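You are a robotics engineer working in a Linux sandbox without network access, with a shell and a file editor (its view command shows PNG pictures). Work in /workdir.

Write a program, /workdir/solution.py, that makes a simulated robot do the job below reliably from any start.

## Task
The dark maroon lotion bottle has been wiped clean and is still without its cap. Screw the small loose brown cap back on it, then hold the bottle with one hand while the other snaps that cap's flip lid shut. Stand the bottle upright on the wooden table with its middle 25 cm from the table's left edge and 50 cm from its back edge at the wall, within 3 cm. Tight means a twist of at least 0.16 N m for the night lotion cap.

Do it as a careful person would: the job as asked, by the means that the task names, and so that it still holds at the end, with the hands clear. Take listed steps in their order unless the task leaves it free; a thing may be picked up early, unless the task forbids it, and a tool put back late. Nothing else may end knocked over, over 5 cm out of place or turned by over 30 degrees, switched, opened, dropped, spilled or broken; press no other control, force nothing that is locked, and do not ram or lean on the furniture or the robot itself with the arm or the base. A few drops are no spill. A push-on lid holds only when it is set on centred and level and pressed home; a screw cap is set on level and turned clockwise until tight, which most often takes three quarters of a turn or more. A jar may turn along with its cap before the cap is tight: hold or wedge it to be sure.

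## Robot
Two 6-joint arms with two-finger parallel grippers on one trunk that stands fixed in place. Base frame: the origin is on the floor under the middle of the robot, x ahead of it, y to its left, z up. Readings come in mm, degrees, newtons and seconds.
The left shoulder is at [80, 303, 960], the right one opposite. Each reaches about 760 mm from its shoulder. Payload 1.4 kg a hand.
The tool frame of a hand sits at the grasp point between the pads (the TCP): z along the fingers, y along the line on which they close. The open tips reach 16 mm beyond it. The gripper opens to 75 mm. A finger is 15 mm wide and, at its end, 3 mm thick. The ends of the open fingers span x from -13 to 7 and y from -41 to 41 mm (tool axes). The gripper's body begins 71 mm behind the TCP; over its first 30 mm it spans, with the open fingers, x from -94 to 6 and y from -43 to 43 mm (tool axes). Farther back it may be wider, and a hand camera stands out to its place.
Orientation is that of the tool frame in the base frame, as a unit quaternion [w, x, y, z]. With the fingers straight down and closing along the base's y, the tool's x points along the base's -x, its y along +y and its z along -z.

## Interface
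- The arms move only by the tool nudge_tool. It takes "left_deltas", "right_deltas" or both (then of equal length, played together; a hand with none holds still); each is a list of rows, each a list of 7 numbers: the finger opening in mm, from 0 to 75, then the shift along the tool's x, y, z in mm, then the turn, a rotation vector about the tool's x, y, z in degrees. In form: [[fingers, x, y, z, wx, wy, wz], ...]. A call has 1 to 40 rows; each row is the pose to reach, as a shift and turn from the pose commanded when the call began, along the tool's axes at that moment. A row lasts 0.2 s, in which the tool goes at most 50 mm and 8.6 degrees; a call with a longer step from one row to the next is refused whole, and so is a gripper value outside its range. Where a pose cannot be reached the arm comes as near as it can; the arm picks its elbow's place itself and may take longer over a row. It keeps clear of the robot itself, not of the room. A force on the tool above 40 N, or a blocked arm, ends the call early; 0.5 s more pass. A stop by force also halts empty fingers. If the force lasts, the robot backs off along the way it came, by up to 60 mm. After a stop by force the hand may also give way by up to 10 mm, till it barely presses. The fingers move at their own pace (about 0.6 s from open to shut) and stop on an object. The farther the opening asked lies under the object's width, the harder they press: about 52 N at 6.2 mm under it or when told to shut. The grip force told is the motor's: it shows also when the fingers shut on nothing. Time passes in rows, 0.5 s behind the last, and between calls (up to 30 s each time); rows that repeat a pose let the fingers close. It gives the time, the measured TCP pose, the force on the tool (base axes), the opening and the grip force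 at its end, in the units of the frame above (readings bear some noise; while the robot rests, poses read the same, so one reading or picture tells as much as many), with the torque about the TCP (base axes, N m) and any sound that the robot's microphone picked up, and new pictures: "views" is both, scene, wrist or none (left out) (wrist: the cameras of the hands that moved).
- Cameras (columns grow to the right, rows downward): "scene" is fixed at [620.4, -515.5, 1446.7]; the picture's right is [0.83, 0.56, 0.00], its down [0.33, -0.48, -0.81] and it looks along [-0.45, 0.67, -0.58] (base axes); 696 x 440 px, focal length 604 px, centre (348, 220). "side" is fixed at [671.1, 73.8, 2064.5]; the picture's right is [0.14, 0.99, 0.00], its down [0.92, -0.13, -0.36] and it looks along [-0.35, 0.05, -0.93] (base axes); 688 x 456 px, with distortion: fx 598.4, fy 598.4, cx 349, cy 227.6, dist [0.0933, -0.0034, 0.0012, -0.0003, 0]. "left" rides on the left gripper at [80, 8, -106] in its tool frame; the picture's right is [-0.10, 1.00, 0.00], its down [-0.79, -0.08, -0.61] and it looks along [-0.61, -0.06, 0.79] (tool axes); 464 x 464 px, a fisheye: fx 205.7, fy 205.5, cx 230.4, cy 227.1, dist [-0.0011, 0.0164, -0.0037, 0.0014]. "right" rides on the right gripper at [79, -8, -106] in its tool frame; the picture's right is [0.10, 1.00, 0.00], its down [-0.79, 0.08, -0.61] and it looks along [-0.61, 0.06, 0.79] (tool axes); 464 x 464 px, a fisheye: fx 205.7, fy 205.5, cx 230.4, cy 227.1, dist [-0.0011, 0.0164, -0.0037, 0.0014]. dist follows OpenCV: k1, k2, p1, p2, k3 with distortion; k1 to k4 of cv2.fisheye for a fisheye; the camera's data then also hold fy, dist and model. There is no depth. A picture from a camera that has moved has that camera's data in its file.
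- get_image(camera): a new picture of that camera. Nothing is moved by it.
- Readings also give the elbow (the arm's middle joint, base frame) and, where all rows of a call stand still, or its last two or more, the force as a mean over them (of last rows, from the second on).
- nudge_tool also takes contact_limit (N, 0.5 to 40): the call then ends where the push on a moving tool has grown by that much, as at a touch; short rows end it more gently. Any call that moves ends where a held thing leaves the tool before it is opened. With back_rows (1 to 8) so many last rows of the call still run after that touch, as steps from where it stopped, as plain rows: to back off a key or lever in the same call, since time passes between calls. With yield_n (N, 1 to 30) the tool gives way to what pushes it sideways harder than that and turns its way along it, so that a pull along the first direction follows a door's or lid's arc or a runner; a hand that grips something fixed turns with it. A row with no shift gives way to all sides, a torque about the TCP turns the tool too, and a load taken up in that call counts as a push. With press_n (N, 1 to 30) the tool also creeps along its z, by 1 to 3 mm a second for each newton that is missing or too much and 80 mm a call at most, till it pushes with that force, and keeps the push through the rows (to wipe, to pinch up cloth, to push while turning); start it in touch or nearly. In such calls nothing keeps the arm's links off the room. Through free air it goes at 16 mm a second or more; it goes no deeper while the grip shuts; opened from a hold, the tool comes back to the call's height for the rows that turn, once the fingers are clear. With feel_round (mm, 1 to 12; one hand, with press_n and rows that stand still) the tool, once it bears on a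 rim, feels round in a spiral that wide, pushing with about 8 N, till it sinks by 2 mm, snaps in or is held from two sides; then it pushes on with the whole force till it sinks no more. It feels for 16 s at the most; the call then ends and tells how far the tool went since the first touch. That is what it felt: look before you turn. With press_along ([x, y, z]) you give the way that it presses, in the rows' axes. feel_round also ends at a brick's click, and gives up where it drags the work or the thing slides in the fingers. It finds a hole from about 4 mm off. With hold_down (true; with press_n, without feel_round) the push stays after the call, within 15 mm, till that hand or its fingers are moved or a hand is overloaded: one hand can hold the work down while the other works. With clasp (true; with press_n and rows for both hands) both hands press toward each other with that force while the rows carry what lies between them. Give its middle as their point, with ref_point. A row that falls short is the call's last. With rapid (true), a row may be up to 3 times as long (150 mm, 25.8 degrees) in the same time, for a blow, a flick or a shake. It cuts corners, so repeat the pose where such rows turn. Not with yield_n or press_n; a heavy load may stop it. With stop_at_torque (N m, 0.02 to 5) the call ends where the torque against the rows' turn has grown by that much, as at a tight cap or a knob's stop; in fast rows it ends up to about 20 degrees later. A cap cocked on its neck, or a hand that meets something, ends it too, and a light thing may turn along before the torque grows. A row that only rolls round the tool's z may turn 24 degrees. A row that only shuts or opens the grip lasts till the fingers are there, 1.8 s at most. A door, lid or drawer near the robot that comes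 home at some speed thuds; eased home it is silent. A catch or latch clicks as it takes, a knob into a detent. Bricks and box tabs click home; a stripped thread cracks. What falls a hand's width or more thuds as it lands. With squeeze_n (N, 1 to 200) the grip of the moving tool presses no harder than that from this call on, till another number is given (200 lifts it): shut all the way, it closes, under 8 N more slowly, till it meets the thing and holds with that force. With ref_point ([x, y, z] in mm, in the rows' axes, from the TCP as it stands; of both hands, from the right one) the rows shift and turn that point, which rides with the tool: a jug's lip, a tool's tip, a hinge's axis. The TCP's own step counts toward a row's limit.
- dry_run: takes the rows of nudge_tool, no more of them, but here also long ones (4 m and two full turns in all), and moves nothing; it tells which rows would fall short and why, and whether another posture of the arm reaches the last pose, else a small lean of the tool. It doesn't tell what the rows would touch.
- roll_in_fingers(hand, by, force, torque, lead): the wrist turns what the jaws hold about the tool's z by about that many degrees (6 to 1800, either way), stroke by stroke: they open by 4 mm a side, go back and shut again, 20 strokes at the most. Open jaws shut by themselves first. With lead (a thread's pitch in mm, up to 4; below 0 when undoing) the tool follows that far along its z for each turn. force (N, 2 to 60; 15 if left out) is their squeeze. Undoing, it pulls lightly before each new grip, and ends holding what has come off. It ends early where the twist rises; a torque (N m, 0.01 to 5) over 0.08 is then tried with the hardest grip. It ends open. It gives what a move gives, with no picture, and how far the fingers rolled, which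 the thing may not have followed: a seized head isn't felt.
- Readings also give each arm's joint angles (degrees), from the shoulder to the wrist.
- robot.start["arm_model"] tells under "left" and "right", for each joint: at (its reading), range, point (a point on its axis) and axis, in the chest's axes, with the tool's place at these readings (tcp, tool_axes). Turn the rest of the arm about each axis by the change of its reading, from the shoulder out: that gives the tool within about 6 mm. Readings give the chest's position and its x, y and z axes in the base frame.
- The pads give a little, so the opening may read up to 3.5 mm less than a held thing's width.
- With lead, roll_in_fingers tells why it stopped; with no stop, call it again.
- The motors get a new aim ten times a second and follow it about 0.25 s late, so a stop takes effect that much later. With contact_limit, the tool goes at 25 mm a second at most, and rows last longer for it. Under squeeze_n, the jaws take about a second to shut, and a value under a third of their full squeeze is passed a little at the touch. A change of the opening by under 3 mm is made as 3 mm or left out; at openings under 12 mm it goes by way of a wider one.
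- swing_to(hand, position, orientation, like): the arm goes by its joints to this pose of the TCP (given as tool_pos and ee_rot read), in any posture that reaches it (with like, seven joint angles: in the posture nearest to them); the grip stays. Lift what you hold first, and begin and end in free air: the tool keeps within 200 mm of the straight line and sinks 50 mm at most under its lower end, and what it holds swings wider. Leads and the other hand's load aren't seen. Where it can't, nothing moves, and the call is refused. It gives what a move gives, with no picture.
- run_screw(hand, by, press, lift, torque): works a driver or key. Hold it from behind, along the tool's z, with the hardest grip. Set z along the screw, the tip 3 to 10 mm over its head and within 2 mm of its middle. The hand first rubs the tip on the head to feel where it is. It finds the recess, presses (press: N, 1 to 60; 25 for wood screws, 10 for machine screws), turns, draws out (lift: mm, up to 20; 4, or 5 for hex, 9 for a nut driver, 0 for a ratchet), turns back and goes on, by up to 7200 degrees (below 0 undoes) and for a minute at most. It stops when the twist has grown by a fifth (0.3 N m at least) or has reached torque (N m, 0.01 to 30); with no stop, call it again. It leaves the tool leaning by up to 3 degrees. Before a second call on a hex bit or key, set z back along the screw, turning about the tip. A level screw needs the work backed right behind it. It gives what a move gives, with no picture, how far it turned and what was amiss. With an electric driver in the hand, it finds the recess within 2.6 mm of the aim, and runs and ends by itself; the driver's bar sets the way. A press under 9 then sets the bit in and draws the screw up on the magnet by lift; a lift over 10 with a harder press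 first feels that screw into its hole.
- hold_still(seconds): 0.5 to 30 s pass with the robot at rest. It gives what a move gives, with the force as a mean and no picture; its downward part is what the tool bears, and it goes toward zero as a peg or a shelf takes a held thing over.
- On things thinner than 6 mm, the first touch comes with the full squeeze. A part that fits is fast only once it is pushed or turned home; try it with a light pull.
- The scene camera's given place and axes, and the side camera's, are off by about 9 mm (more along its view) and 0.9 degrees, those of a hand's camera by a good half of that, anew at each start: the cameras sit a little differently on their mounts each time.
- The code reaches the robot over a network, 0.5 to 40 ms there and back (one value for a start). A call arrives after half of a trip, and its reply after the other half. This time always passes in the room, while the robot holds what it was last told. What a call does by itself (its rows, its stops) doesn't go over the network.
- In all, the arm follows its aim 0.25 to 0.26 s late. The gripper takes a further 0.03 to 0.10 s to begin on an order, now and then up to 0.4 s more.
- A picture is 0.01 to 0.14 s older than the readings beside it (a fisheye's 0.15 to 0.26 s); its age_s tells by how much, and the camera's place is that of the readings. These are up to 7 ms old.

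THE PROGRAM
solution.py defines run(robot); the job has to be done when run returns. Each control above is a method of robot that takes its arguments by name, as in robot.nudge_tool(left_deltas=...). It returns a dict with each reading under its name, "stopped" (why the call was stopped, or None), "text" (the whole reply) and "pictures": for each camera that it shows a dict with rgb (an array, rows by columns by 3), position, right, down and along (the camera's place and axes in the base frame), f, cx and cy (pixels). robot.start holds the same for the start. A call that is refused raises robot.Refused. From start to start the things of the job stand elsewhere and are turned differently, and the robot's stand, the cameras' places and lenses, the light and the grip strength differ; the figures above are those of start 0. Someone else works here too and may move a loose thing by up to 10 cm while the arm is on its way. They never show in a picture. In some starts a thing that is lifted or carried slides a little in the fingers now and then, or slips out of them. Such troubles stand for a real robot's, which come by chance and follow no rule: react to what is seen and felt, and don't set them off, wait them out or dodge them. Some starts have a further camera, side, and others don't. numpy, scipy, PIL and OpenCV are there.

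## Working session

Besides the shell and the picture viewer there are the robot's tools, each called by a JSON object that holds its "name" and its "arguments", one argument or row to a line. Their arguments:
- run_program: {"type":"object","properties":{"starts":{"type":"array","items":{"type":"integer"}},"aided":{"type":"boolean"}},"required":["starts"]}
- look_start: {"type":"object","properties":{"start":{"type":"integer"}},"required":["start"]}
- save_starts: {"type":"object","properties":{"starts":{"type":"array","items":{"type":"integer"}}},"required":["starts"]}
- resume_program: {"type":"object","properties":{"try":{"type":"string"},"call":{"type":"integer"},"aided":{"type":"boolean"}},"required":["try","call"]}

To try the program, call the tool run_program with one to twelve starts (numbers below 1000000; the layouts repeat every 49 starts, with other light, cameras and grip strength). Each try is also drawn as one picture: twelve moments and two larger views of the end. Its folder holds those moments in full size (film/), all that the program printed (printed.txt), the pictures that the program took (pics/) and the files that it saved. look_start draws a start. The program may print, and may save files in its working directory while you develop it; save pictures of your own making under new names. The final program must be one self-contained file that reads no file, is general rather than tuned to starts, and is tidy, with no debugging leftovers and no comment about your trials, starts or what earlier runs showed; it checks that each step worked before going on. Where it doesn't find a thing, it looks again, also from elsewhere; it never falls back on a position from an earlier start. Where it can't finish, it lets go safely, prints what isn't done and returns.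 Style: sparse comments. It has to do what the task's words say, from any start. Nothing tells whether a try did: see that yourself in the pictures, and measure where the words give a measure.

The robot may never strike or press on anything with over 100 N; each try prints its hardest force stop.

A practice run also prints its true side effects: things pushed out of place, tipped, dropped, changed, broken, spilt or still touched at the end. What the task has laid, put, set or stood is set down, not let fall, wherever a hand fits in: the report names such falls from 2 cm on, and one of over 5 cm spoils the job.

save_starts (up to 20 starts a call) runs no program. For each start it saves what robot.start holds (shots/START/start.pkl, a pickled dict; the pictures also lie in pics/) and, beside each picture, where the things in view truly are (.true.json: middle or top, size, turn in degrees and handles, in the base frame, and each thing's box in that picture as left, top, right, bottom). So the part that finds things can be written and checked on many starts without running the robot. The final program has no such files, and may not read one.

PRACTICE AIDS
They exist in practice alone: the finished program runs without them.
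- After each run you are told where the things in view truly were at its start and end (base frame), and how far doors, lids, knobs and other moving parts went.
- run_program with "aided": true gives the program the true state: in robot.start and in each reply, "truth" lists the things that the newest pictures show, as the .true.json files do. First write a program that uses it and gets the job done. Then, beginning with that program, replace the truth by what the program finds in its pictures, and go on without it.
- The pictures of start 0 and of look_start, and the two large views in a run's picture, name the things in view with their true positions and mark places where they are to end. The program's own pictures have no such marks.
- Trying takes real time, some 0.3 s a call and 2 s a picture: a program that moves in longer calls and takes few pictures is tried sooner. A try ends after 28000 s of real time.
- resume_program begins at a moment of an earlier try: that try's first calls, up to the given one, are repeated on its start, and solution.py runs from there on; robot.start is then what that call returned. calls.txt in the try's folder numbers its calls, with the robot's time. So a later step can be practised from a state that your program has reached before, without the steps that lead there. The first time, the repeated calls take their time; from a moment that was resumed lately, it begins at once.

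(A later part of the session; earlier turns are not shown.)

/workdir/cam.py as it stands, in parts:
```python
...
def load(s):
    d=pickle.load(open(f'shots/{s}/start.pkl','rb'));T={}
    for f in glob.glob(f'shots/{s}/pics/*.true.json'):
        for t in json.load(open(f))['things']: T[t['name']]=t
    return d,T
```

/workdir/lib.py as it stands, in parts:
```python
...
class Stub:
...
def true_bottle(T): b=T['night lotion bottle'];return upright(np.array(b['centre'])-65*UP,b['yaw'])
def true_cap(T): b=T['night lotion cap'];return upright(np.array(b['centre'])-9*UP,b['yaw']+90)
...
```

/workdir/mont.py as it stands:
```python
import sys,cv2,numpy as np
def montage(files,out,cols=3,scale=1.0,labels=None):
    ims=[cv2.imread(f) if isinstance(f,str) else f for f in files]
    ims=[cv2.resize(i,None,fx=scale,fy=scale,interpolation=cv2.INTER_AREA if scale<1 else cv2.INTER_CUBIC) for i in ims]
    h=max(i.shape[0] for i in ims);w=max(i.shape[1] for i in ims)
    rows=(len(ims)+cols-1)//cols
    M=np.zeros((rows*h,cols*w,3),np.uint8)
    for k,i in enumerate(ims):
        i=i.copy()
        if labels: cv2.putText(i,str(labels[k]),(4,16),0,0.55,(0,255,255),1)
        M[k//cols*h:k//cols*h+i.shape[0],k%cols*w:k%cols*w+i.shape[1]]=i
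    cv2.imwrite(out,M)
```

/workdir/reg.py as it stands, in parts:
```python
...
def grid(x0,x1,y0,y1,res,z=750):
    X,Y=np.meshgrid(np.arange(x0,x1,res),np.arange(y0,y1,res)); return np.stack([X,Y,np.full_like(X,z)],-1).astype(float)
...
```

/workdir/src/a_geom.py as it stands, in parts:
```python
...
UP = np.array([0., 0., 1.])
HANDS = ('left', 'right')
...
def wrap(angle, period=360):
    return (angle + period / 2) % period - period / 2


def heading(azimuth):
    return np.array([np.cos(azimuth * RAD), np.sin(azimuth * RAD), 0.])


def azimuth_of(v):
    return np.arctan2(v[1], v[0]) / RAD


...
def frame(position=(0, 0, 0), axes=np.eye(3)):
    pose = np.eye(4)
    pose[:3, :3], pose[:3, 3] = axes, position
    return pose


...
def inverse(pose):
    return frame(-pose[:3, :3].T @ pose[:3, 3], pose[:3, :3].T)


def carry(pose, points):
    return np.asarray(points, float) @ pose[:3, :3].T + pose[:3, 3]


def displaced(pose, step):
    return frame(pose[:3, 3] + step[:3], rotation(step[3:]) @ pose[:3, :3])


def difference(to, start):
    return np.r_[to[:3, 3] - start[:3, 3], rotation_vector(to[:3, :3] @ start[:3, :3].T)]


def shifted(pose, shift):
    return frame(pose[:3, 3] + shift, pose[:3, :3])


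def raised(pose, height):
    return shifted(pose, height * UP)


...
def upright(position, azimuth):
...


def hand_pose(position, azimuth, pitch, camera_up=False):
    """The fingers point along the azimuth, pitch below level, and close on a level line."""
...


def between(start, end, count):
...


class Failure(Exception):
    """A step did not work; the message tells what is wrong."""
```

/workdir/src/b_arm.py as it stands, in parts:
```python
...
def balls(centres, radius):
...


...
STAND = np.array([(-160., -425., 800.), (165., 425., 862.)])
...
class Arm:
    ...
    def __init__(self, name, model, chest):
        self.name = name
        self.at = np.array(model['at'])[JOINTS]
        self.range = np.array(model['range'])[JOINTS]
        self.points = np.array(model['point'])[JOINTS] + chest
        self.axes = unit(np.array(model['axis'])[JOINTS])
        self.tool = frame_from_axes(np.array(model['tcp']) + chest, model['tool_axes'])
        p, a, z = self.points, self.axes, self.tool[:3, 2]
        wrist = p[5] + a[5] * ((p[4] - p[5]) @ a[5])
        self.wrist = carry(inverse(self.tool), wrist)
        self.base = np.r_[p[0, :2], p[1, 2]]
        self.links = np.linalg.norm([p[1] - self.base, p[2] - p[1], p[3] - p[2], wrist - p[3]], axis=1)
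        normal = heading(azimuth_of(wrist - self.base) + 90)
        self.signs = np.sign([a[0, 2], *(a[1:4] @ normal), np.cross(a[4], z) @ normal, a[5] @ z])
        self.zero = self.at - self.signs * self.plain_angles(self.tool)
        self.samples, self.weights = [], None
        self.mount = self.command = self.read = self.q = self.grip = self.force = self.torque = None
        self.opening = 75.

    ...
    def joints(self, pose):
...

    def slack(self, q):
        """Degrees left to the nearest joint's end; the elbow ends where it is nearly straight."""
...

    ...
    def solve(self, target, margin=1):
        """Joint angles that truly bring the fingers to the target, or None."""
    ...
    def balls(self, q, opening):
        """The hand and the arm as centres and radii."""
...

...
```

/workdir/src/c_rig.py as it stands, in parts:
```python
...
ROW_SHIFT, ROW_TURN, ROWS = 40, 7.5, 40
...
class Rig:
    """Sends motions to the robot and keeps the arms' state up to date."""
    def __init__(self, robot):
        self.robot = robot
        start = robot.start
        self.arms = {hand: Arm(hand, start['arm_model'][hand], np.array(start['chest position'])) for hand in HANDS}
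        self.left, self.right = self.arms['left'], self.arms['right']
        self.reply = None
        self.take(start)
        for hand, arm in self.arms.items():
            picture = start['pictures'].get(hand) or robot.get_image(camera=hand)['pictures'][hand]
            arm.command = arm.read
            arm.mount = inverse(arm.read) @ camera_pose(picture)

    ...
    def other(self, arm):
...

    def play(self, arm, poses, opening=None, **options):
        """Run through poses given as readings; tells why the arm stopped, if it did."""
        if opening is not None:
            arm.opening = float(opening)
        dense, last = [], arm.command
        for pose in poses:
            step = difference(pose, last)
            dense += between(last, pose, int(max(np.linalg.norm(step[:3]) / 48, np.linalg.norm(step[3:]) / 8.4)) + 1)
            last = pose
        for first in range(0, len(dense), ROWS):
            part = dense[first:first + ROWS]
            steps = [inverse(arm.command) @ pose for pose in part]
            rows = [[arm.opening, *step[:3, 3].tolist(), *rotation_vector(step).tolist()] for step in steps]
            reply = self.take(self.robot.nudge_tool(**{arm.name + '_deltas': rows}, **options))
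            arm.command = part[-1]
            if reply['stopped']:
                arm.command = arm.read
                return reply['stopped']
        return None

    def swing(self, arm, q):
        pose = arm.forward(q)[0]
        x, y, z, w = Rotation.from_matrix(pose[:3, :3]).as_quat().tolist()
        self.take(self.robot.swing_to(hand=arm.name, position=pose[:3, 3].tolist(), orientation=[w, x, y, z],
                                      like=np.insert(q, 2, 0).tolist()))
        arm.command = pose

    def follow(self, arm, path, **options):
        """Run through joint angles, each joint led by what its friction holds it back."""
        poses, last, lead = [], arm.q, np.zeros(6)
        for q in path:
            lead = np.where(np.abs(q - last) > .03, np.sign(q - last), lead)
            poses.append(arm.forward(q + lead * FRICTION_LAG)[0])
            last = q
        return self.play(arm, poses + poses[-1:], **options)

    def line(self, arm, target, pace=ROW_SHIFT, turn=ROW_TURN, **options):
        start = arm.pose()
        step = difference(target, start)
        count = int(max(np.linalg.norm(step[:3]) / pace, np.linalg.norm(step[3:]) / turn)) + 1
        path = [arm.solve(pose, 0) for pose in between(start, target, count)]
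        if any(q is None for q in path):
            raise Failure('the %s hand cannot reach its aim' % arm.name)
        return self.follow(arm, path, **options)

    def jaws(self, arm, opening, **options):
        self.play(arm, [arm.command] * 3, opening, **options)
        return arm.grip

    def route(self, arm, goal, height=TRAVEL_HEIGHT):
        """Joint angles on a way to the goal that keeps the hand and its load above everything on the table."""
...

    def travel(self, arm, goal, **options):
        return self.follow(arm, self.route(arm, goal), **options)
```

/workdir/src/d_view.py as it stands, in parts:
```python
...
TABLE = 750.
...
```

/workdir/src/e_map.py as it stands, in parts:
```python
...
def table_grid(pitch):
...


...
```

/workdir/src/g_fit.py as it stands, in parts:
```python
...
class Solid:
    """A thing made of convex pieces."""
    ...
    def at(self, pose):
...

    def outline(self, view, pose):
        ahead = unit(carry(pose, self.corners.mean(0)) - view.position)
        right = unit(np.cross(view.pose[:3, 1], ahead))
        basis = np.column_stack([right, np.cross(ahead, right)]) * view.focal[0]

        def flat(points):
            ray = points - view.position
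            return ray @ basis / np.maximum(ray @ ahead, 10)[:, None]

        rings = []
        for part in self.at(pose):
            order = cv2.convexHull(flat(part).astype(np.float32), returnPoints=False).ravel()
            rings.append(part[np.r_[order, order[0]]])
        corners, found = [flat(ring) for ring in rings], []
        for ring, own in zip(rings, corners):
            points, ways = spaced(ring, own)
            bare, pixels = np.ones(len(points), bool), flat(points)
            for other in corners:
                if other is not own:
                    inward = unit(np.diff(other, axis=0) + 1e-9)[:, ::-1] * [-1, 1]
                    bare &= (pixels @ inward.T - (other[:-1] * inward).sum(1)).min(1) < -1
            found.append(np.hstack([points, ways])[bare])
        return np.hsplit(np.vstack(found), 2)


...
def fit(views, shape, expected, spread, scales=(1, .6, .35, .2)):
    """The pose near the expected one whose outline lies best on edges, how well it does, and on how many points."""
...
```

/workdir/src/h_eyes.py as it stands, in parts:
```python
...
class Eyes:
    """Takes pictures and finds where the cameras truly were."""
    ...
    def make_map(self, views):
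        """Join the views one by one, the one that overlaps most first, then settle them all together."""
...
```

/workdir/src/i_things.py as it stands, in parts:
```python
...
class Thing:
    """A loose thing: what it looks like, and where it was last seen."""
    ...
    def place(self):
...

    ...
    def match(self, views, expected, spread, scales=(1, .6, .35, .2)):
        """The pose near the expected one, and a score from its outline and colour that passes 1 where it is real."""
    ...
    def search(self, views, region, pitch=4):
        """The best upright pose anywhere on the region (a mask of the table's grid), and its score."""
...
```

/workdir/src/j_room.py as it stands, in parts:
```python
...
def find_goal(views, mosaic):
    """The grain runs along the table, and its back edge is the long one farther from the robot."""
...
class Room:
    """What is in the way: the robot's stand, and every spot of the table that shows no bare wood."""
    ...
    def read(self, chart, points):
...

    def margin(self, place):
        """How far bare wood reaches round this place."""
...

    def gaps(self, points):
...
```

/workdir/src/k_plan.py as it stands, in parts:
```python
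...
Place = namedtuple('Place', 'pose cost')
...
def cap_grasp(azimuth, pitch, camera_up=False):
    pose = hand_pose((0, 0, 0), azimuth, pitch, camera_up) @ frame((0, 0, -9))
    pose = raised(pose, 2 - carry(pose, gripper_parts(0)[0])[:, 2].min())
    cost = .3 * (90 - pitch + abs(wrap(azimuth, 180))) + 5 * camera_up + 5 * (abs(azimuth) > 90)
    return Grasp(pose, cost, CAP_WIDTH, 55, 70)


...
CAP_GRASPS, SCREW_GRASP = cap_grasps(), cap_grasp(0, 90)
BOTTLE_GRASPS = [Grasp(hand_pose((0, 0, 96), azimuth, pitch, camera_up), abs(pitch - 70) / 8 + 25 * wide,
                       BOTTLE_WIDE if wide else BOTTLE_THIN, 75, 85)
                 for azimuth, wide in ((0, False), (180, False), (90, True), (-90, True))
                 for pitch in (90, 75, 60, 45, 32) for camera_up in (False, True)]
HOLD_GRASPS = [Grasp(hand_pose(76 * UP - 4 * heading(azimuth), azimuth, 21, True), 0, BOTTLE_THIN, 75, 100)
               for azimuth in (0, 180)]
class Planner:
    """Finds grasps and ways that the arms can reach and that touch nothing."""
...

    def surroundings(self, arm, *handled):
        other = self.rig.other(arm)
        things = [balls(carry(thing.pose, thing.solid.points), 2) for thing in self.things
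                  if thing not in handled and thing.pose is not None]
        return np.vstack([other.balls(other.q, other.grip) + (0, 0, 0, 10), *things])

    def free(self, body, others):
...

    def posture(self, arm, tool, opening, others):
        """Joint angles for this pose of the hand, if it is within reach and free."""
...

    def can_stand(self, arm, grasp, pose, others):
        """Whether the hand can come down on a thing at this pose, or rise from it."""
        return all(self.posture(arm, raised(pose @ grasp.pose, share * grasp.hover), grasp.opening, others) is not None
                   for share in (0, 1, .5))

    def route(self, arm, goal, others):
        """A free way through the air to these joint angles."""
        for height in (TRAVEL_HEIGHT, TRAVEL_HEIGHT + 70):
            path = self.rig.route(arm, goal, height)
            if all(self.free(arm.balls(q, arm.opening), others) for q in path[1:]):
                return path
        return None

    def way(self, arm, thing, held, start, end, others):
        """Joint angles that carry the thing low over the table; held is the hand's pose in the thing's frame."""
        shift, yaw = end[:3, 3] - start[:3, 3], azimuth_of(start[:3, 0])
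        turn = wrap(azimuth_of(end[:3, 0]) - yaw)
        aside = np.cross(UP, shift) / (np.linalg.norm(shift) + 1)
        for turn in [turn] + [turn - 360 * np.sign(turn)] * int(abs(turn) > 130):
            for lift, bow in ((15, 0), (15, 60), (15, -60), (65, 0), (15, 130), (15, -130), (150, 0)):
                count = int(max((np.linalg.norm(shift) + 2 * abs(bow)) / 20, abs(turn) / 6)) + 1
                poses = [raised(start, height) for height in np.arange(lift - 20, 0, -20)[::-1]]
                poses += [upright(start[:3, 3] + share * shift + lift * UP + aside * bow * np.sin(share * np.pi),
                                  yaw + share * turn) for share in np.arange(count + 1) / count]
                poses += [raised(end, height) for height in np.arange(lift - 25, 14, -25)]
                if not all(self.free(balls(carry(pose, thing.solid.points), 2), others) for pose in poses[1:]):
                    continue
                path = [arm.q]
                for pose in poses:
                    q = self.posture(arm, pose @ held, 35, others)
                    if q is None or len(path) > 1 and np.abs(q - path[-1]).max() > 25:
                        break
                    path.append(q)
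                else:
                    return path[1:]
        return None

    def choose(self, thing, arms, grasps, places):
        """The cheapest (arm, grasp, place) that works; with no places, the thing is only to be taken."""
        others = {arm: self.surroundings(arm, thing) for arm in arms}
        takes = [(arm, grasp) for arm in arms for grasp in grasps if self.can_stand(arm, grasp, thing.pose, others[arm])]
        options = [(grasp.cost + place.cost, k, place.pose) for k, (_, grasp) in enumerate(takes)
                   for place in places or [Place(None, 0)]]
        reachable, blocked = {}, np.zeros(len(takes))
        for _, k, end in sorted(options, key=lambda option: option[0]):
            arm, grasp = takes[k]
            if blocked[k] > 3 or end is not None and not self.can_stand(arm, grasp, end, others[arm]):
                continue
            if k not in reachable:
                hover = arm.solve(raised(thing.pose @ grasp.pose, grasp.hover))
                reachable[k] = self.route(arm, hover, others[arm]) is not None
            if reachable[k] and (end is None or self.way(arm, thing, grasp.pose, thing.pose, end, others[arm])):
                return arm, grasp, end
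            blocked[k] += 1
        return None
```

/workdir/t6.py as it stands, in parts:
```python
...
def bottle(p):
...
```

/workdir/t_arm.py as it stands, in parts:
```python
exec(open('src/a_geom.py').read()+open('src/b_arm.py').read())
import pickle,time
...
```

```bash
cd /workdir && python3 - <<'E'
from lib import *
g=Rig(Stub(pickle.load(open('shots/0/start.pkl','rb'))));L,R=g.left,g.right
for W in ((395,60),(385,70),(380,80),(390,80)):
  print(W)
  for dz in (0,30,56,75):
    print('  dz',dz,[ (lambda q: None if q is None else round(L.slack(q)))(L.joints(upright([*W,872+dz],az)@SCREW_GRASP.pose)) for az in range(75,-150,-20)])
  for az in (-31,-24,-17):
    q=R.joints(upright([*W,750],az)@HOLD_GRASPS[0].pose);B=R.balls(q,35);c=B[:,:3]
    st=(np.linalg.norm(np.maximum(np.maximum(STAND[0]-c,c-STAND[1]),0),axis=1)-B[:,3]).min()
    gp=[]
    for a in range(55,-126,-20):
        A=L.balls(L.joints(upright([*W,872],a)@SCREW_GRASP.pose),30);gp.append(round((spatial.distance.cdist(A[:,:3],c)-A[:,3:]-B[:,3]).min()))
    print('  R',az,q,round(R.slack(q)),round(R.slack(R.joints(upright([*W,850],az)@HOLD_GRASPS[0].pose))),'stand',round(st),gp)
E
```

```text
(395, 60)
  dz 0 [13, 23, 21, 19, 17, 16, 16, 17, 19, 21, 23, 15]
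  dz 30 [13, 17, 14, 12, 10, 9, 9, 10, 12, 14, 17, 15]
  dz 56 [13, 11, 9, 6, 4, 3, 3, 4, 6, 8, 11, 13]
  dz 75 [9, 6, 4, 1, -1, -3, -3, -1, 1, 4, 6, 8]
  R -31 [ 67.6  79.6  46.   75.7 157.4 -67.1] 9 0 stand 36 [6, 12, 11, 14, 15, 14, 20, 6, 3, 4]
  R -24 [ 67.9  67.5  70.8  46.6 158.9 -84.8] 19 19 stand 26 [12, 7, 17, 14, 20, 20, 15, 8, 8, 4]
  R -17 [  67.8   59.5   88.8   18.3  158.4 -104.3] 14 14 stand 18 [17, 7, 19, 13, 14, 20, 9, 5, 6, 5]
(385, 70)
  dz 0 [14, 25, 23, 21, 20, 19, 19, 19, 21, 23, 25, 14]
  dz 30 [14, 18, 17, 15, 13, 12, 12, 13, 15, 16, 18, 14]
  dz 56 [14, 13, 11, 9, 7, 6, 6, 7, 9, 11, 13, 14]
  dz 75 [10, 8, 6, 4, 2, 1, 1, 2, 4, 6, 8, 10]
  R -31 [ 69.1  84.1  37.1  83.5 156.8 -63.5] 4 -7 stand 26 [6, 12, 11, 14, 15, 14, 20, 6, 3, 4]
  R -24 [ 69.4  70.   65.5  53.4 158.7 -80.5] 19 18 stand 16 [12, 7, 17, 14, 20, 20, 15, 8, 8, 4]
  R -17 [ 69.4  61.2  84.8  24.8 158.7 -99.8] 18 18 stand 9 [17, 7, 19, 13, 14, 20, 9, 5, 6, 5]
(380, 80)
  dz 0 [15, 26, 24, 22, 21, 20, 20, 21, 22, 24, 26, 14]
  dz 30 [15, 20, 18, 16, 15, 14, 14, 15, 16, 18, 20, 14]
  dz 56 [15, 14, 12, 10, 9, 8, 8, 9, 10, 12, 14, 14]
  dz 75 [11, 10, 8, 6, 4, 3, 3, 4, 6, 8, 10, 11]
  R -31 [ 70.1  92.7  19.5  94.4 156.4 -61.3] -6 -18 stand 21 [6, 12, 11, 14, 15, 14, 20, 6, 3, 4]
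  R -24 [ 70.4  72.8  59.6  59.  158.6 -77.8] 16 16 stand 11 [12, 7, 17, 14, 20, 20, 15, 8, 8, 4]
  R -17 [ 70.5  63.   80.5  29.9 158.9 -97. ] 19 19 stand 4 [17, 7, 19, 13, 14, 20, 9, 5, 6, 5]
(390, 80)
  dz 0 [16, 25, 23, 21, 20, 19, 19, 20, 21, 23, 25, 13]
  dz 30 [16, 18, 17, 15, 13, 12, 13, 13, 15, 17, 19, 13]
  dz 56 [15, 13, 11, 9, 7, 6, 6, 7, 9, 11, 13, 13]
  dz 75 [10, 8, 6, 4, 2, 1, 1, 3, 4, 7, 9, 10]Traceback (most recent call last):
  File "<stdin>", line 8, in <module>
  File "<string>", line 283, in balls
  File "<string>", line 181, in forward
TypeError: unsupported operand type(s) for -: 'NoneType' and 'float'
```

```bash
cd /workdir && python3 - <<'E'
s=open('src/k_plan.py').read()
a=s.index("                path = [arm.q]\n");b=s.index("    def choose(")
s=s[:a]+'''                path = self.path(arm, [pose @ held for pose in poses], 35, others)
                if path:
                    return path
        return None

'''+s[b:]
s=s.replace('''    def can_stand(''','''    def path(self, arm, tools, opening, others):
        path = []
        for tool in tools:
            q = self.posture(arm, tool, opening, others)
            if q is None or path and np.abs(q - path[-1]).max() > 25:
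                return None
            path.append(q)
        return path

    def can_stand(''')
s=s.replace("pose = raised(pose, 2 - carry","pose = raised(pose, 2.5 - carry")
s=s.replace("""        things = [balls(carry(thing.pose, thing.solid.points), 2) for thing in self.things
                  if thing not in handled and thing.pose is not None]
        return np.vstack([other.balls(other.q, other.grip) + (0, 0, 0, 10), *things])""","""        things = [thing.solid.balls(thing.pose) for thing in self.things if thing not in handled and thing.pose is not None]
        return np.vstack([other.balls(other.q, other.grip) + (0, 0, 0, 5), *things])""").replace("balls(carry(pose, thing.solid.points), 2)","thing.solid.balls(pose)")
open('src/k_plan.py','w').write(s)
s=open('src/g_fit.py').read()
s=s.replace("""    def outline(self, view, pose):
        ahead""","""    def balls(self, pose):
        return balls(carry(pose, self.points), 2)

    def outline(self, view, pose):
        ahead""")
open('src/g_fit.py','w').write(s)
s=open('src/a_geom.py').read()
s=s.replace('''class Failure(Exception):
    """A step did not work; the message tells what is wrong."""
''','''def through(poses, pace=20, turn=6):
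    """Poses at short steps along straight lines from each pose to the next."""
    steps = [difference(end, start) for start, end in zip(poses, poses[1:])]
    return [pose for start, end, step in zip(poses, poses[1:], steps)
            for pose in between(start, end, int(max(np.linalg.norm(step[:3]) / pace, np.linalg.norm(step[3:]) / turn)) + 1)]


class Failure(Exception):
    """A step did not work; the message tells what is wrong."""
''')
open('src/a_geom.py','w').write(s)
s=open('src/c_rig.py').read()
a=s.index("        dense, last = [], arm.command");b=s.index("        for first in")
s=s[:a]+"        dense = through([arm.command, *poses], 48, 8.4)\n"+s[b:]
s=s.replace("""            if reply['stopped']:
                arm.command = arm.read
                return reply['stopped']
        return None
""","""            self.clicks += 'heard: click' in reply['text']
            if reply['stopped'] or 'out of reach' in reply['text']:
                arm.command, arm.in_step = arm.read, False
                raise Failure('the %s arm was stopped: %s' % (arm.name, reply['stopped'] or 'out of reach'))
""").replace('''"""Run through poses given as readings; tells why the arm stopped, if it did."""''','''"""Run through poses given as readings."""''')
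s=s.replace("self.reply = None\n","self.reply, self.clicks = None, 0\n").replace("        arm.command = pose\n","        arm.command, arm.in_step = pose, True\n")
a=s.index("    def line(");b=s.index("    def jaws(")
s=s[:a]+'''    def line(self, arm, *targets, pace=ROW_SHIFT, turn=ROW_TURN, **options):
        path = [arm.solve(pose, -3) for pose in through([arm.pose(), *targets], pace, turn)]
        if any(q is None for q in path):
            raise Failure('the %s hand cannot reach its aim' % arm.name)
        self.follow(arm, path, **options)

    def settle(self):
        self.take(self.robot.hold_still(seconds=.5))

'''+s[b:]
s=s.replace("return self.play(arm, poses + poses[-1:], **options)","self.play(arm, poses + poses[-1:], **options)")
s=s[:s.index("\n    def travel(")]
open('src/c_rig.py','w').write(s)
s=open('src/b_arm.py').read()
s=s.replace("self.opening = 75.","self.opening, self.in_step = 75., False")
open('src/b_arm.py','w').write(s)
E
cat > src/l_hands.py <<'E'


# ---------------------------------------------------------------- looking for things, taking and placing them

PARK = {'left': hand_pose((280, 400, 975), 0, 90), 'right': hand_pose((280, -400, 975), 0, 90)}
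LOOKOUTS = {hand: [hand_pose((300, side * 140, 955), -side * 80, 90), hand_pose((400, side * 90, 945), side * 40, 85),
                   hand_pose((560, side * 160, 985), 8 - side * 8, 45)] for hand, side in zip(HANDS, (1, -1))}
NEARBY = [5, 5, 0, 0, 0, 6]


class Hands:
    """Finds, takes, carries and sets down the bottle and the cap."""

    def __init__(self, robot):
        self.rig = Rig(robot)
        self.left, self.right = self.rig.left, self.rig.right
        self.eyes = Eyes(self.rig)
        self.bottle = Thing('bottle', BOTTLE, BOTTLE_CORE, maroon, 180, .4)
        self.cap = Thing('cap', CAP, CAP_CORE, brown, 360, .3)
        self.things, self.loads = [self.bottle, self.cap], {}
        self.planner = self.room = self.goal = self.region = None

    def survey(self):
        """Look over the table from all sides, map its grain, and find the things and the goal."""
        views = []
        for arm in self.left, self.right:
            self.park(arm)
            views.append(self.look(arm))
        views += [self.eyes.take(name) for name in self.eyes.fixed]
        for arm in self.left, self.right:
            for pose in LOOKOUTS[arm.name]:
                self.go(arm, pose)
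                views.append(self.look(arm))
            self.park(arm)
        self.eyes.make_map(views)
        self.region = ndimage.binary_dilation(self.eyes.coarse.weight > 0, iterations=12)
        for thing in self.things:
            if not self.spot(thing, self.eyes.keys):
                self.find(thing)
        self.goal = find_goal(self.eyes.keys, self.eyes.fine)
        self.room = Room(self.eyes.keys, self.things)
        self.planner = Planner(self.rig, self.room, self.things)

    def look(self, arm):
        self.rig.settle()
        return self.eyes.look(arm.name) if self.eyes.keys else self.eyes.take(arm.name)

    def go(self, arm, pose, opening=None):
        """Through the air, above all that stands on the table."""
        q = arm.solve(pose, -3)
        if q is None:
            raise Failure('the %s hand cannot reach its aim' % arm.name)
        path = self.planner.route(arm, q, self.planner.surroundings(arm)) if self.planner else self.rig.route(arm, q)
        if path is None:
            raise Failure('the %s hand has no free way' % arm.name)
        self.rig.follow(arm, path, opening=opening)

    def park(self, arm):
        if np.abs(difference(arm.pose(), PARK[arm.name])).max() > 40 or not arm.in_step:
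            self.go(arm, PARK[arm.name], 75)
        if not arm.in_step:
            self.rig.swing(arm, arm.solve(PARK[arm.name]))

    def spot(self, thing, views):
        """Whether these views show the thing, where it was or anywhere else."""
        score = 0
        if thing.pose is not None:
            pose, score = thing.match(views, thing.pose, NEARBY)
        if score < 1:
            pose, score = thing.search(views, self.region)
        if score >= 1:
            thing.pose = pose
        return score >= 1

    def find(self, thing):
        views = [self.eyes.look(name) for name in self.eyes.fixed]
        for arm in self.left, self.right:
            for pose in [] if arm in self.loads else LOOKOUTS[arm.name]:
                try:
                    self.go(arm, pose, 75)
                except Failure:
                    continue
                views.append(self.look(arm))
                if self.spot(thing, views[::-1]):
                    self.park(arm)
                    return
            if arm not in self.loads:
                self.park(arm)
        thing.pose = None
        raise Failure('the %s was not found standing on the table' % thing.name)

    def recheck(self, arm, thing):
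        """See that the thing is still where the hand is going."""
        view, before = self.look(arm), thing.pose
        if not self.spot(thing, [view]):
            thing.pose = None
            raise Failure('the %s is no longer in sight' % thing.name)
        turn = wrap(thing.yaw - azimuth_of(before[:3, 0]), thing.symmetry)
        thing.pose = upright(thing.place, azimuth_of(before[:3, 0]) + turn)
        if np.linalg.norm(thing.place - before[:3, 3]) > 20 or abs(turn) > 15:
            raise Failure('the %s has moved' % thing.name)
        return view

    def come_down(self, arm, target, height, pace):
        """Sideways first, then straight down to this height over the target."""
        above = raised(target, max(arm.pose()[2, 3] - target[2, 3], height))
        aside = np.abs(difference(above, arm.pose())).max() > 3
        self.rig.line(arm, *[above] * int(aside), raised(target, height), pace=pace)

    def take(self, arm, thing, grasp):
        self.go(arm, raised(thing.pose @ grasp.pose, grasp.hover), grasp.opening)
        self.recheck(arm, thing)
        self.close_in(arm, thing, grasp)

    def close_in(self, arm, thing, grasp):
        for height, pace in (grasp.hover * .4, 15), (0, 8):
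            self.come_down(arm, thing.pose @ grasp.pose, height, pace)
            self.recheck(arm, thing)
        aim = thing.pose @ grasp.pose
        for _ in range(2):
            miss = difference(thing.pose @ grasp.pose, arm.pose())
            if np.abs(miss).max() < 2:
                break
            aim = displaced(aim, miss)
            self.rig.line(arm, raised(aim, 14), aim, pace=7)
            self.recheck(arm, thing)
        width = self.rig.jaws(arm, 0)
        if abs(width - grasp.width) > 4.5:
            raise Failure('the fingers did not close well on the %s' % thing.name)
        lying = inverse(arm.pose()) @ thing.pose
        middle = carry(lying, (0, 0, grasp.pose[2, 3]))
        self.loads[arm] = thing, inverse(shifted(lying, (0, -middle[1], 0))), grasp
        self.inspect(arm, [1.5, .7, 1, .5, .7, 3])

    def inspect(self, arm, spread=(2, .5, 2, .7, 4, 2)):
        """See how the load lies in the fingers; returns the hand's pose in the load's frame."""
        thing, held, grasp = self.loads[arm]
        self.rig.settle()
        if arm.grip < grasp.width - 7:
            raise Failure('the %s has slipped out' % thing.name)
        view = self.eyes.take(arm.name)
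        view.pose = arm.mount
        slide, quality, _ = fit([view], Solid(*thing.solid.at(inverse(held))), np.eye(4), np.array(spread, float))
        if quality > thing.least:
            held = held @ inverse(slide)
        self.loads[arm] = thing, held, grasp
        thing.pose = arm.pose() @ inverse(held)
        return held

    def bring(self, arm, end):
        """Carry the load low over the table and stand it at this pose, still held."""
        thing, held, _ = self.loads[arm]
        start, others = upright([*thing.place[:2], TABLE], thing.yaw), self.planner.surroundings(arm, thing)
        path = self.planner.leniently(self.planner.way, arm, thing, held, start, end, others)
        if path is None:
            raise Failure('there is no way for the %s' % thing.name)
        self.rig.line(arm, raised(arm.pose(), 10), pace=5)
        self.rig.follow(arm, path)
        self.look(arm)
        self.rig.line(arm, raised(end @ self.inspect(arm), -2), pace=4)
        thing.pose = upright([*(arm.pose() @ inverse(self.loads[arm][1]))[:2, 3], TABLE], azimuth_of(end[:3, 0]))

    def let_go(self, arm):
        """Open the fingers and rise straight up."""
        thing, _, grasp = self.loads.pop(arm)
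        self.rig.line(arm, arm.pose())
        self.rig.jaws(arm, grasp.opening)
        self.rig.line(arm, raised(arm.pose(), grasp.hover), pace=15)
        self.recheck(arm, thing)

    def move(self, thing, arms, grasps, places, keep=False):
        """Take the thing to the best of the places; tells whether there was a way."""
        plan = self.planner.choose(thing, arms, grasps, places)
        if plan:
            arm, grasp, end = plan
            self.take(arm, thing, grasp)
            self.bring(arm, end)
            if not keep:
                self.let_go(arm)
                self.park(arm)
        return plan is not None
E
cat > src/m_job.py <<'E'


# ---------------------------------------------------------------- the job

SEAT_AZIMUTH = 55
LID_SWEEP = [(46, 36), (0, 35), (-6, 27)]


class Job(Hands):
    """The right hand holds the bottle from the side, and the left works on it from above."""

    def __init__(self, robot):
        super().__init__(robot)
        self.work = self.holder = None

    def choose_work_place(self):
        """The bottle's pose that leaves both arms most room, and the space that the holding arm takes there."""
        def room_to_move(pose):
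            hold = pose @ HOLD_GRASPS[0].pose
            aims = [(self.left, upright(pose[:3, 3] + 160 * UP, azimuth) @ SCREW_GRASP.pose) for azimuth in (-55, -15)]
            aims += [(self.right, hold), (self.right, raised(hold, HOLD_GRASPS[0].hover))]
            postures = [arm.solve(aim) for arm, aim in aims]
            if any(q is None for q in postures):
                return -99
            body = self.right.balls(postures[2], 75)
            return min(*[arm.slack(q) for (arm, _), q in zip(aims, postures)],
                       (self.room.gaps(body[:, :3]) - body[:, 3]).min() - 10, self.room.margin(pose[:3, 3]) - 40)

        self.work = max((upright((x, y, TABLE), yaw) for x in range(375, 420, 10) for y in range(40, 101, 10)
                         for yaw in (-28, -24, -20, -16)), key=room_to_move)
        hold = self.right.solve(self.work @ HOLD_GRASPS[0].pose)
        if hold is None:
            raise Failure('there is no place where both hands can work')
        self.holder = np.vstack([self.right.balls(hold, 75), BOTTLE.balls(self.work)])

    def way_to_neck(self, start, held):
        """Poses of the left hand from the cap's place up to beside the neck."""
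        beside = upright(self.work[:3, 3] + (NECK_TOP + 25) * UP + 100 * heading(60), SEAT_AZIMUTH)
        turn = wrap(SEAT_AZIMUTH - azimuth_of(start[:3, 0]) - 90) + 90
        halfway = upright((start[:3, 3] + beside[:3, 3]) / 2, SEAT_AZIMUTH - turn / 2)
        return [pose @ held for pose in (raised(start, 15), raised(start, 60), raised(halfway, 50), beside)]

    def handy(self, pose):
        """Whether the left hand can take the cap from here while the right holds the bottle."""
        return (np.linalg.norm(pose[:3, 3] - self.work[:3, 3]) > 110
                and self.planner.can_stand(self.left, SCREW_GRASP, pose, self.holder)
                and self.planner.free(CAP.balls(pose) + (0, 0, 0, 10), self.holder)
                and self.planner.path(self.left, through(self.way_to_neck(pose, SCREW_GRASP.pose), 30, 12), 35, self.holder))

    def spots(self, thing, points, turns, cost):
        """Places on bare wood, clear of the other thing."""
        others = [other.place for other in self.things if other is not thing and other.pose is not None]
        points = [point for point in np.insert(np.array(points, float), 2, TABLE, axis=1)
                  if self.room.margin(point) > 45 and all(np.linalg.norm(point - other) > 95 for other in others)]
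        return [Place(upright(point, thing.yaw + turn), cost + 3 * k + abs(turn) / 10)
                for k, point in enumerate(points) for turn in turns]

    def move_either(self, thing, grasps, places):
        return self.planner.leniently(self.move, thing, [self.left, self.right], grasps, places)

    def nearer(self, thing):
        """Places from which both hands can take the thing, for when it cannot go to its end at once."""
        points = [(400, 0), (400, 70), (400, -70), (340, 0), (470, 30), (470, -60), (470, 140), (330, 110), (340, -110)]
        turn = wrap(-thing.yaw, thing.symmetry)
        places = self.spots(thing, points, [0, turn / 2, turn], 100)
        return [Place(pose, cost + abs(wrap(azimuth_of(pose[:3, 0]), thing.symmetry)) / 4) for pose, cost in places]

    def ready_cap(self):
        for _ in range(4):
            if self.handy(self.cap.pose):
                return
            if self.right in self.loads:
                self.let_go(self.right)
                self.park(self.right)
            points = [(430, 220), (400, 240), (460, 190), (460, 240), (370, 260), (490, 170), (430, 280), (490, 220)]
            places = self.spots(self.cap, points, wrap(np.arange(-90, 61, 30) - self.cap.yaw), 0)
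            places = [place for place in places if self.handy(place.pose)] + self.nearer(self.cap)
            if not (self.move_either(self.cap, CAP_GRASPS, places) or self.move_bottle_off()):
                break
        raise Failure('the cap cannot be taken where it stands')

    def move_bottle_off(self):
        points = [self.bottle.place[:2] + 110 * heading(azimuth)[:2] for azimuth in range(0, 360, 45)]
        points.sort(key=lambda point: np.linalg.norm(point - (430, -30)) - np.linalg.norm(point - self.cap.place[:2]))
        return self.move_either(self.bottle, BOTTLE_GRASPS, self.spots(self.bottle, points, (0, 30, -30), 0))

    def hold_bottle(self):
        ends = [Place(self.work @ upright((0, 0, 0), turn), 0) for turn in (0, 180)]
        for _ in range(4):
            if self.right in self.loads:
                return
            step = difference(self.bottle.pose, self.work)
            if np.linalg.norm(step[:2]) < 6 and abs(wrap(step[5], 180)) < 5:
                self.take(self.right, self.bottle, HOLD_GRASPS[int(abs(step[5]) > 90)])
            elif not (self.move(self.bottle, [self.right], HOLD_GRASPS, ends, keep=True)
                      or self.move_either(self.bottle, BOTTLE_GRASPS, ends + self.nearer(self.bottle))):
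                break
        raise Failure('the bottle cannot be taken where it stands')
E
python3 - <<'E'
s=open('/workdir/src/k_plan.py').read()
s=s.replace('''    def surroundings(''','''    def leniently(self, plan, *arguments):
        """With the usual margins if that works, else with smaller ones."""
        try:
            found = plan(*arguments)
            self.caution = 0
            return found or plan(*arguments)
        finally:
            self.caution = 1

    def surroundings(''')
s=s.replace("""            if all(self.free(arm.balls(q, arm.opening), others) for q in path[1:]):
                return path""","""            if all(self.free(arm.balls(q, 55), others) for q in path[1:-1]):
                return path""")
open('/workdir/src/k_plan.py','w').write(s)
E
cat > t10.py <<'E'
from lib import *
import json
def truth(s):
    T={}
    for f in glob.glob(f'shots/{s}/pics/*.true.json'):
        for t in json.load(open(f))['things']: T[t['name']]=t
    return T
TS=[truth(s) for s in range(49)]
def rel(T,n):
    tb=T['wooden table'];F=upright(tb['top'],tb['yaw']);return carry(inverse(F),T[n]['centre'])
class FakeRoom(Room):
    def __init__(s,T):
        tb=T.get('wooden table',dict(top=[497,-330,750],yaw=-90));s.F=F=upright(tb['top'],tb['yaw']);grid=table_grid(8);uv=carry(inverse(F),grid)
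        top=(uv[...,0]>-630)&(uv[...,1]>-372)&(uv[...,1]<503);tk=np.zeros(top.shape,bool)
        for n,t in T.items():
            if n=='plastic basket':
                l=carry(inverse(upright(t['centre'],t['yaw'])),grid);tk|=(np.abs(l[...,:2])<np.array(t['size'][:2])/2+5).all(-1)
            elif 'bottle' in n and 'night' not in n: tk|=np.linalg.norm(grid[...,:2]-t['centre'][:2],axis=-1)<25
        s.bare=ndimage.distance_transform_edt(top&~tk)*8;s.distance=ndimage.distance_transform_edt(~tk)*8-12 if tk.any() else np.full(tk.shape,500.)
class Sim(Job):
    def note(s,*a): s.notes.append(' '.join(map(str,a)))
    def park(s,arm): arm.q=arm.solve(PARK[arm.name]);arm.grip=75
    def take(s,arm,thing,grasp):
        s.loads[arm]=thing,grasp.pose,grasp;arm.q=arm.solve(thing.pose@grasp.pose,-3);z=grasp.pose[:3,2]
        s.note(thing.name[0]+arm.name[0].upper(),'p%d%s%s'%(round(np.degrees(np.arcsin(-z[2]))),'u'*int(grasp.pose[2,0]>1e-6),'w'*(grasp.width>50)))
    def bring(s,arm,end):
        thing,held,_=s.loads[arm];thing.pose=end;arm.q=arm.solve(end@held,-3);s.note('>%d,%d,%d'%(*end[:2,3],thing.yaw))
    def let_go(s,arm): s.loads.pop(arm)
def sim(s,rng=None):
    T=TS[s];j=Sim(Stub(pickle.load(open('shots/0/start.pkl','rb'))));j.notes=[];j.room=FakeRoom(T);j.goal=carry(j.room.F,(-380,3,0))
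    j.bottle.pose=true_bottle(T);j.cap.pose=true_cap(T);j.planner=Planner(j.rig,j.room,j.things);j.park(j.left);j.park(j.right)
    if rng:
        for k in range(99):
            th=j.things[rng.integers(2)];p=upright(th.place+rng.uniform(40,100)*heading(rng.uniform(0,360)),th.yaw+rng.uniform(-40,40))
            if j.room.margin(p[:3,3])>25 and j.room.gaps(p[:3,3][None]+60*UP)[0]>40 and all(np.linalg.norm(p[:3,3]-o.place)>70 for o in j.things if o is not th): th.pose=p;break
    j.note('C%d,%d,%d B%d,%d,%d'%(*j.cap.place[:2],j.cap.yaw,*j.bottle.place[:2],j.bottle.yaw))
    t0=time.time()
    try:
        j.choose_work_place()
        if s==0: j.note('W',j.work[:2,3],round(azimuth_of(j.work[:3,0])))
        j.ready_cap();j.hold_bottle()
        if not j.handy(j.cap.pose): j.note('NOT HANDY')
        if hasattr(j,'carry_to_goal'): j.things.remove(j.cap);j.bottle.solid=CAPPED_BOTTLE;j.carry_to_goal()
    except Failure as e: j.note('FAIL',e)
    return '%d %.0fs '%(s,time.time()-t0)+' '.join(j.notes)
if __name__=='__main__':
    import multiprocessing as mp
    seed=int(sys.argv[1]);S=[int(a) for a in sys.argv[2:]] or range(49)
    def one(s): return sim(s,np.random.default_rng(seed*100+s) if seed else None)
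    with mp.Pool(2) as p:
        for l in p.imap(one,S): print(l,flush=True)
E
export OMP_NUM_THREADS=1; timeout 550 python3 t10.py 0
```

```text
0 1s C214,143,45 B422,16,22 W [395. 100.] -20 cL p62u >370,260,0 bL p75 >395,100,-20 bR p21u
1 1s C300,70,0 B325,-48,-164 cL p90 >430,220,-29 bL p75 >395,100,160 bR p21u
2 1s C350,42,0 B383,-47,-172 cL p90 >430,220,-29 bL p75 >395,100,160 bR p21u
3 1s C370,125,-45 B434,-64,-174 cL p90 >490,170,-59 bL p60 >395,100,160 bR p21u
4 1s C300,155,0 B494,63,1 cL p90 >430,220,-29 bL p75 >395,100,-20 bR p21u
5 1s C393,50,0 B445,-116,123 cL p90 >430,220,-29 bR p60u >395,100,160 bR p21u
6 1s C350,94,0 B401,-21,141 cL p90 >430,220,-29 bR p21u >395,100,160
7 1s C468,0,0 B670,-96,73 cL p80 >430,220,-29 bR p32w >395,100,160 bR p21u
8 1s C268,50,0 B262,-98,55 cL p75u >430,220,-29 bL p75 >395,100,160 bR p21u
9 1s C339,0,0 B377,-98,-148 cL p90 >430,220,-29 bR p45 >395,100,160 bR p21u
10 1s C400,143,0 B504,47,-56 cL p90 >430,220,-29 bL p60 >395,100,-20 bR p21u
11 1s C453,50,0 B566,-104,64 cL p90 >430,220,-29 bR p45 >395,100,-20 bR p21u
12 1s C300,-30,0 B397,-144,-168 cL p90 >430,220,-29 bR p45 >395,100,160 bR p21u
13 1s C550,-153,90 B632,13,140 cR p70 >400,0,0 cL p90 >430,220,-29 bL p32 >395,100,160 bR p21u
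14 1s C322,0,0 B430,-201,-160 cL p90 >430,220,-29 bR p45 >395,100,160 bR p21u
15 1s C362,50,0 B446,-194,125 cL p90 >430,220,-29 bR p21u >395,100,160
16 1s C400,151,0 B417,26,77 cL p90 >430,220,-29 bL p75 >395,100,160 bR p21u
17 1s C481,-50,0 B610,-165,12 cL p60 >430,220,-29 bR p45 >395,100,-20 bR p21u
18 1s C362,-50,0 B463,-209,175 cL p90 >430,220,-29 bR p45 >395,100,160 bR p21u
19 1s C541,-50,0 B598,-147,-129 cL p52 >430,220,-29 bR p45 >395,100,160 bR p21u
20 1s C350,123,0 B486,-81,-134 cL p90 >430,220,-29 bR p45 >395,100,160 bR p21u
21 1s C550,-124,90 B637,-143,-57 cR p70 >400,0,0 cL p90 >430,220,-29 bR p45w >395,100,-20 bR p21u
22 1s C411,0,0 B453,-217,40 cL p90 >430,220,-29 bR p45 >395,100,-20 bR p21u
23 1s C281,-50,0 B436,-181,166 cL p75u >430,220,-29 bR p45 >395,100,160 bR p21u
24 1s C350,131,0 B391,-21,-114 cL p90 >430,220,-29 bL p75 >395,100,-20 bR p21u
25 1s C265,50,0 B382,-66,-157 cL p75u >430,220,-29 bL p60 >395,100,160 bR p21u
26 1s C400,-41,0 B386,-221,108 cL p80 >430,220,-29 bR p60u >395,100,160 bR p21u
27 1s C420,-75,45 B633,-138,-24 cL p52 >430,220,-29 bR p45 >395,100,-20 bR p21u
28 1s C350,-71,0 B387,-216,90 cL p90 >430,220,-29 bR p60u >395,100,160 bR p21u
29 1s C364,0,0 B576,-108,50 cL p90 >430,220,-29 bR p45 >395,100,-20 bR p21u
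30 1s C530,50,0 B591,-74,137 cL p70 >430,220,-29 bR p21u >395,100,160
31 1s C421,0,0 B613,-192,162 cL p90 >430,220,-29 bR p45 >395,100,160 bR p21u
32 1s C415,-50,0 B431,-213,76 cL p80 >430,220,-29 bR p45 >395,100,-20 bR p21u
33 1s C538,0,0 B568,-100,20 cL p60 >430,220,-29 bR p45 >395,100,-20 bR p21u
34 1s C209,209,45 B401,84,-150 cL p75u >430,220,-29 bL p75 >395,100,160 bR p21u
35 1s C300,63,0 B520,-85,-34 cL p90 >430,220,-29 bR p60u >395,100,-20 bR p21u
36 1s C405,-50,0 B505,-172,-95 cL p80 >430,220,-29 bR p60w >395,100,-20 bR p21u
37 1s C300,29,0 B399,-105,152 cL p90 >430,220,-29 bR p21u >395,100,160
38 1s C384,0,0 B418,-172,-55 cL p90 >430,220,-29 bR p21u >395,100,-20
39 1s C300,115,0 B322,-59,-141 cL p90 >430,220,-29 bL p75 >395,100,-20 bR p21u
40 1s C295,0,0 B435,-134,-59 cL p90 >430,220,-29 bR p60u >395,100,-20 bR p21u
41 1s C350,-4,0 B488,-165,-141 cL p90 >430,220,-29 bR p45 >395,100,160 bR p21u
42 1s C447,0,0 B517,-202,160 cL p80 >430,220,-29 bR p75w >400,0,180 bL p75 >395,100,160 bR p21u
43 1s C400,55,0 B420,-94,-67 cL p90 >430,220,-29 bL p60 >395,100,-20 bR p21u
44 1s C532,50,0 B740,-110,79 cL p70 >430,220,-29 FAIL the bottle cannot be taken where it stands
45 1s C350,190,0 B502,72,123 cL p90 >430,220,-29 bL p60 >395,100,160 bR p21u
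46 1s C406,50,0 B446,-88,77 cL p90 >430,220,-29 bL p45 >395,100,160 bR p21u
47 1s C451,50,0 B599,-72,-102 cL p90 >430,220,-29 bR p45w >395,100,-20 bR p21u
48 1s C350,83,0 B526,-8,-54 cL p90 >430,220,-29 bL p60 >395,100,-20 bR p21u
```

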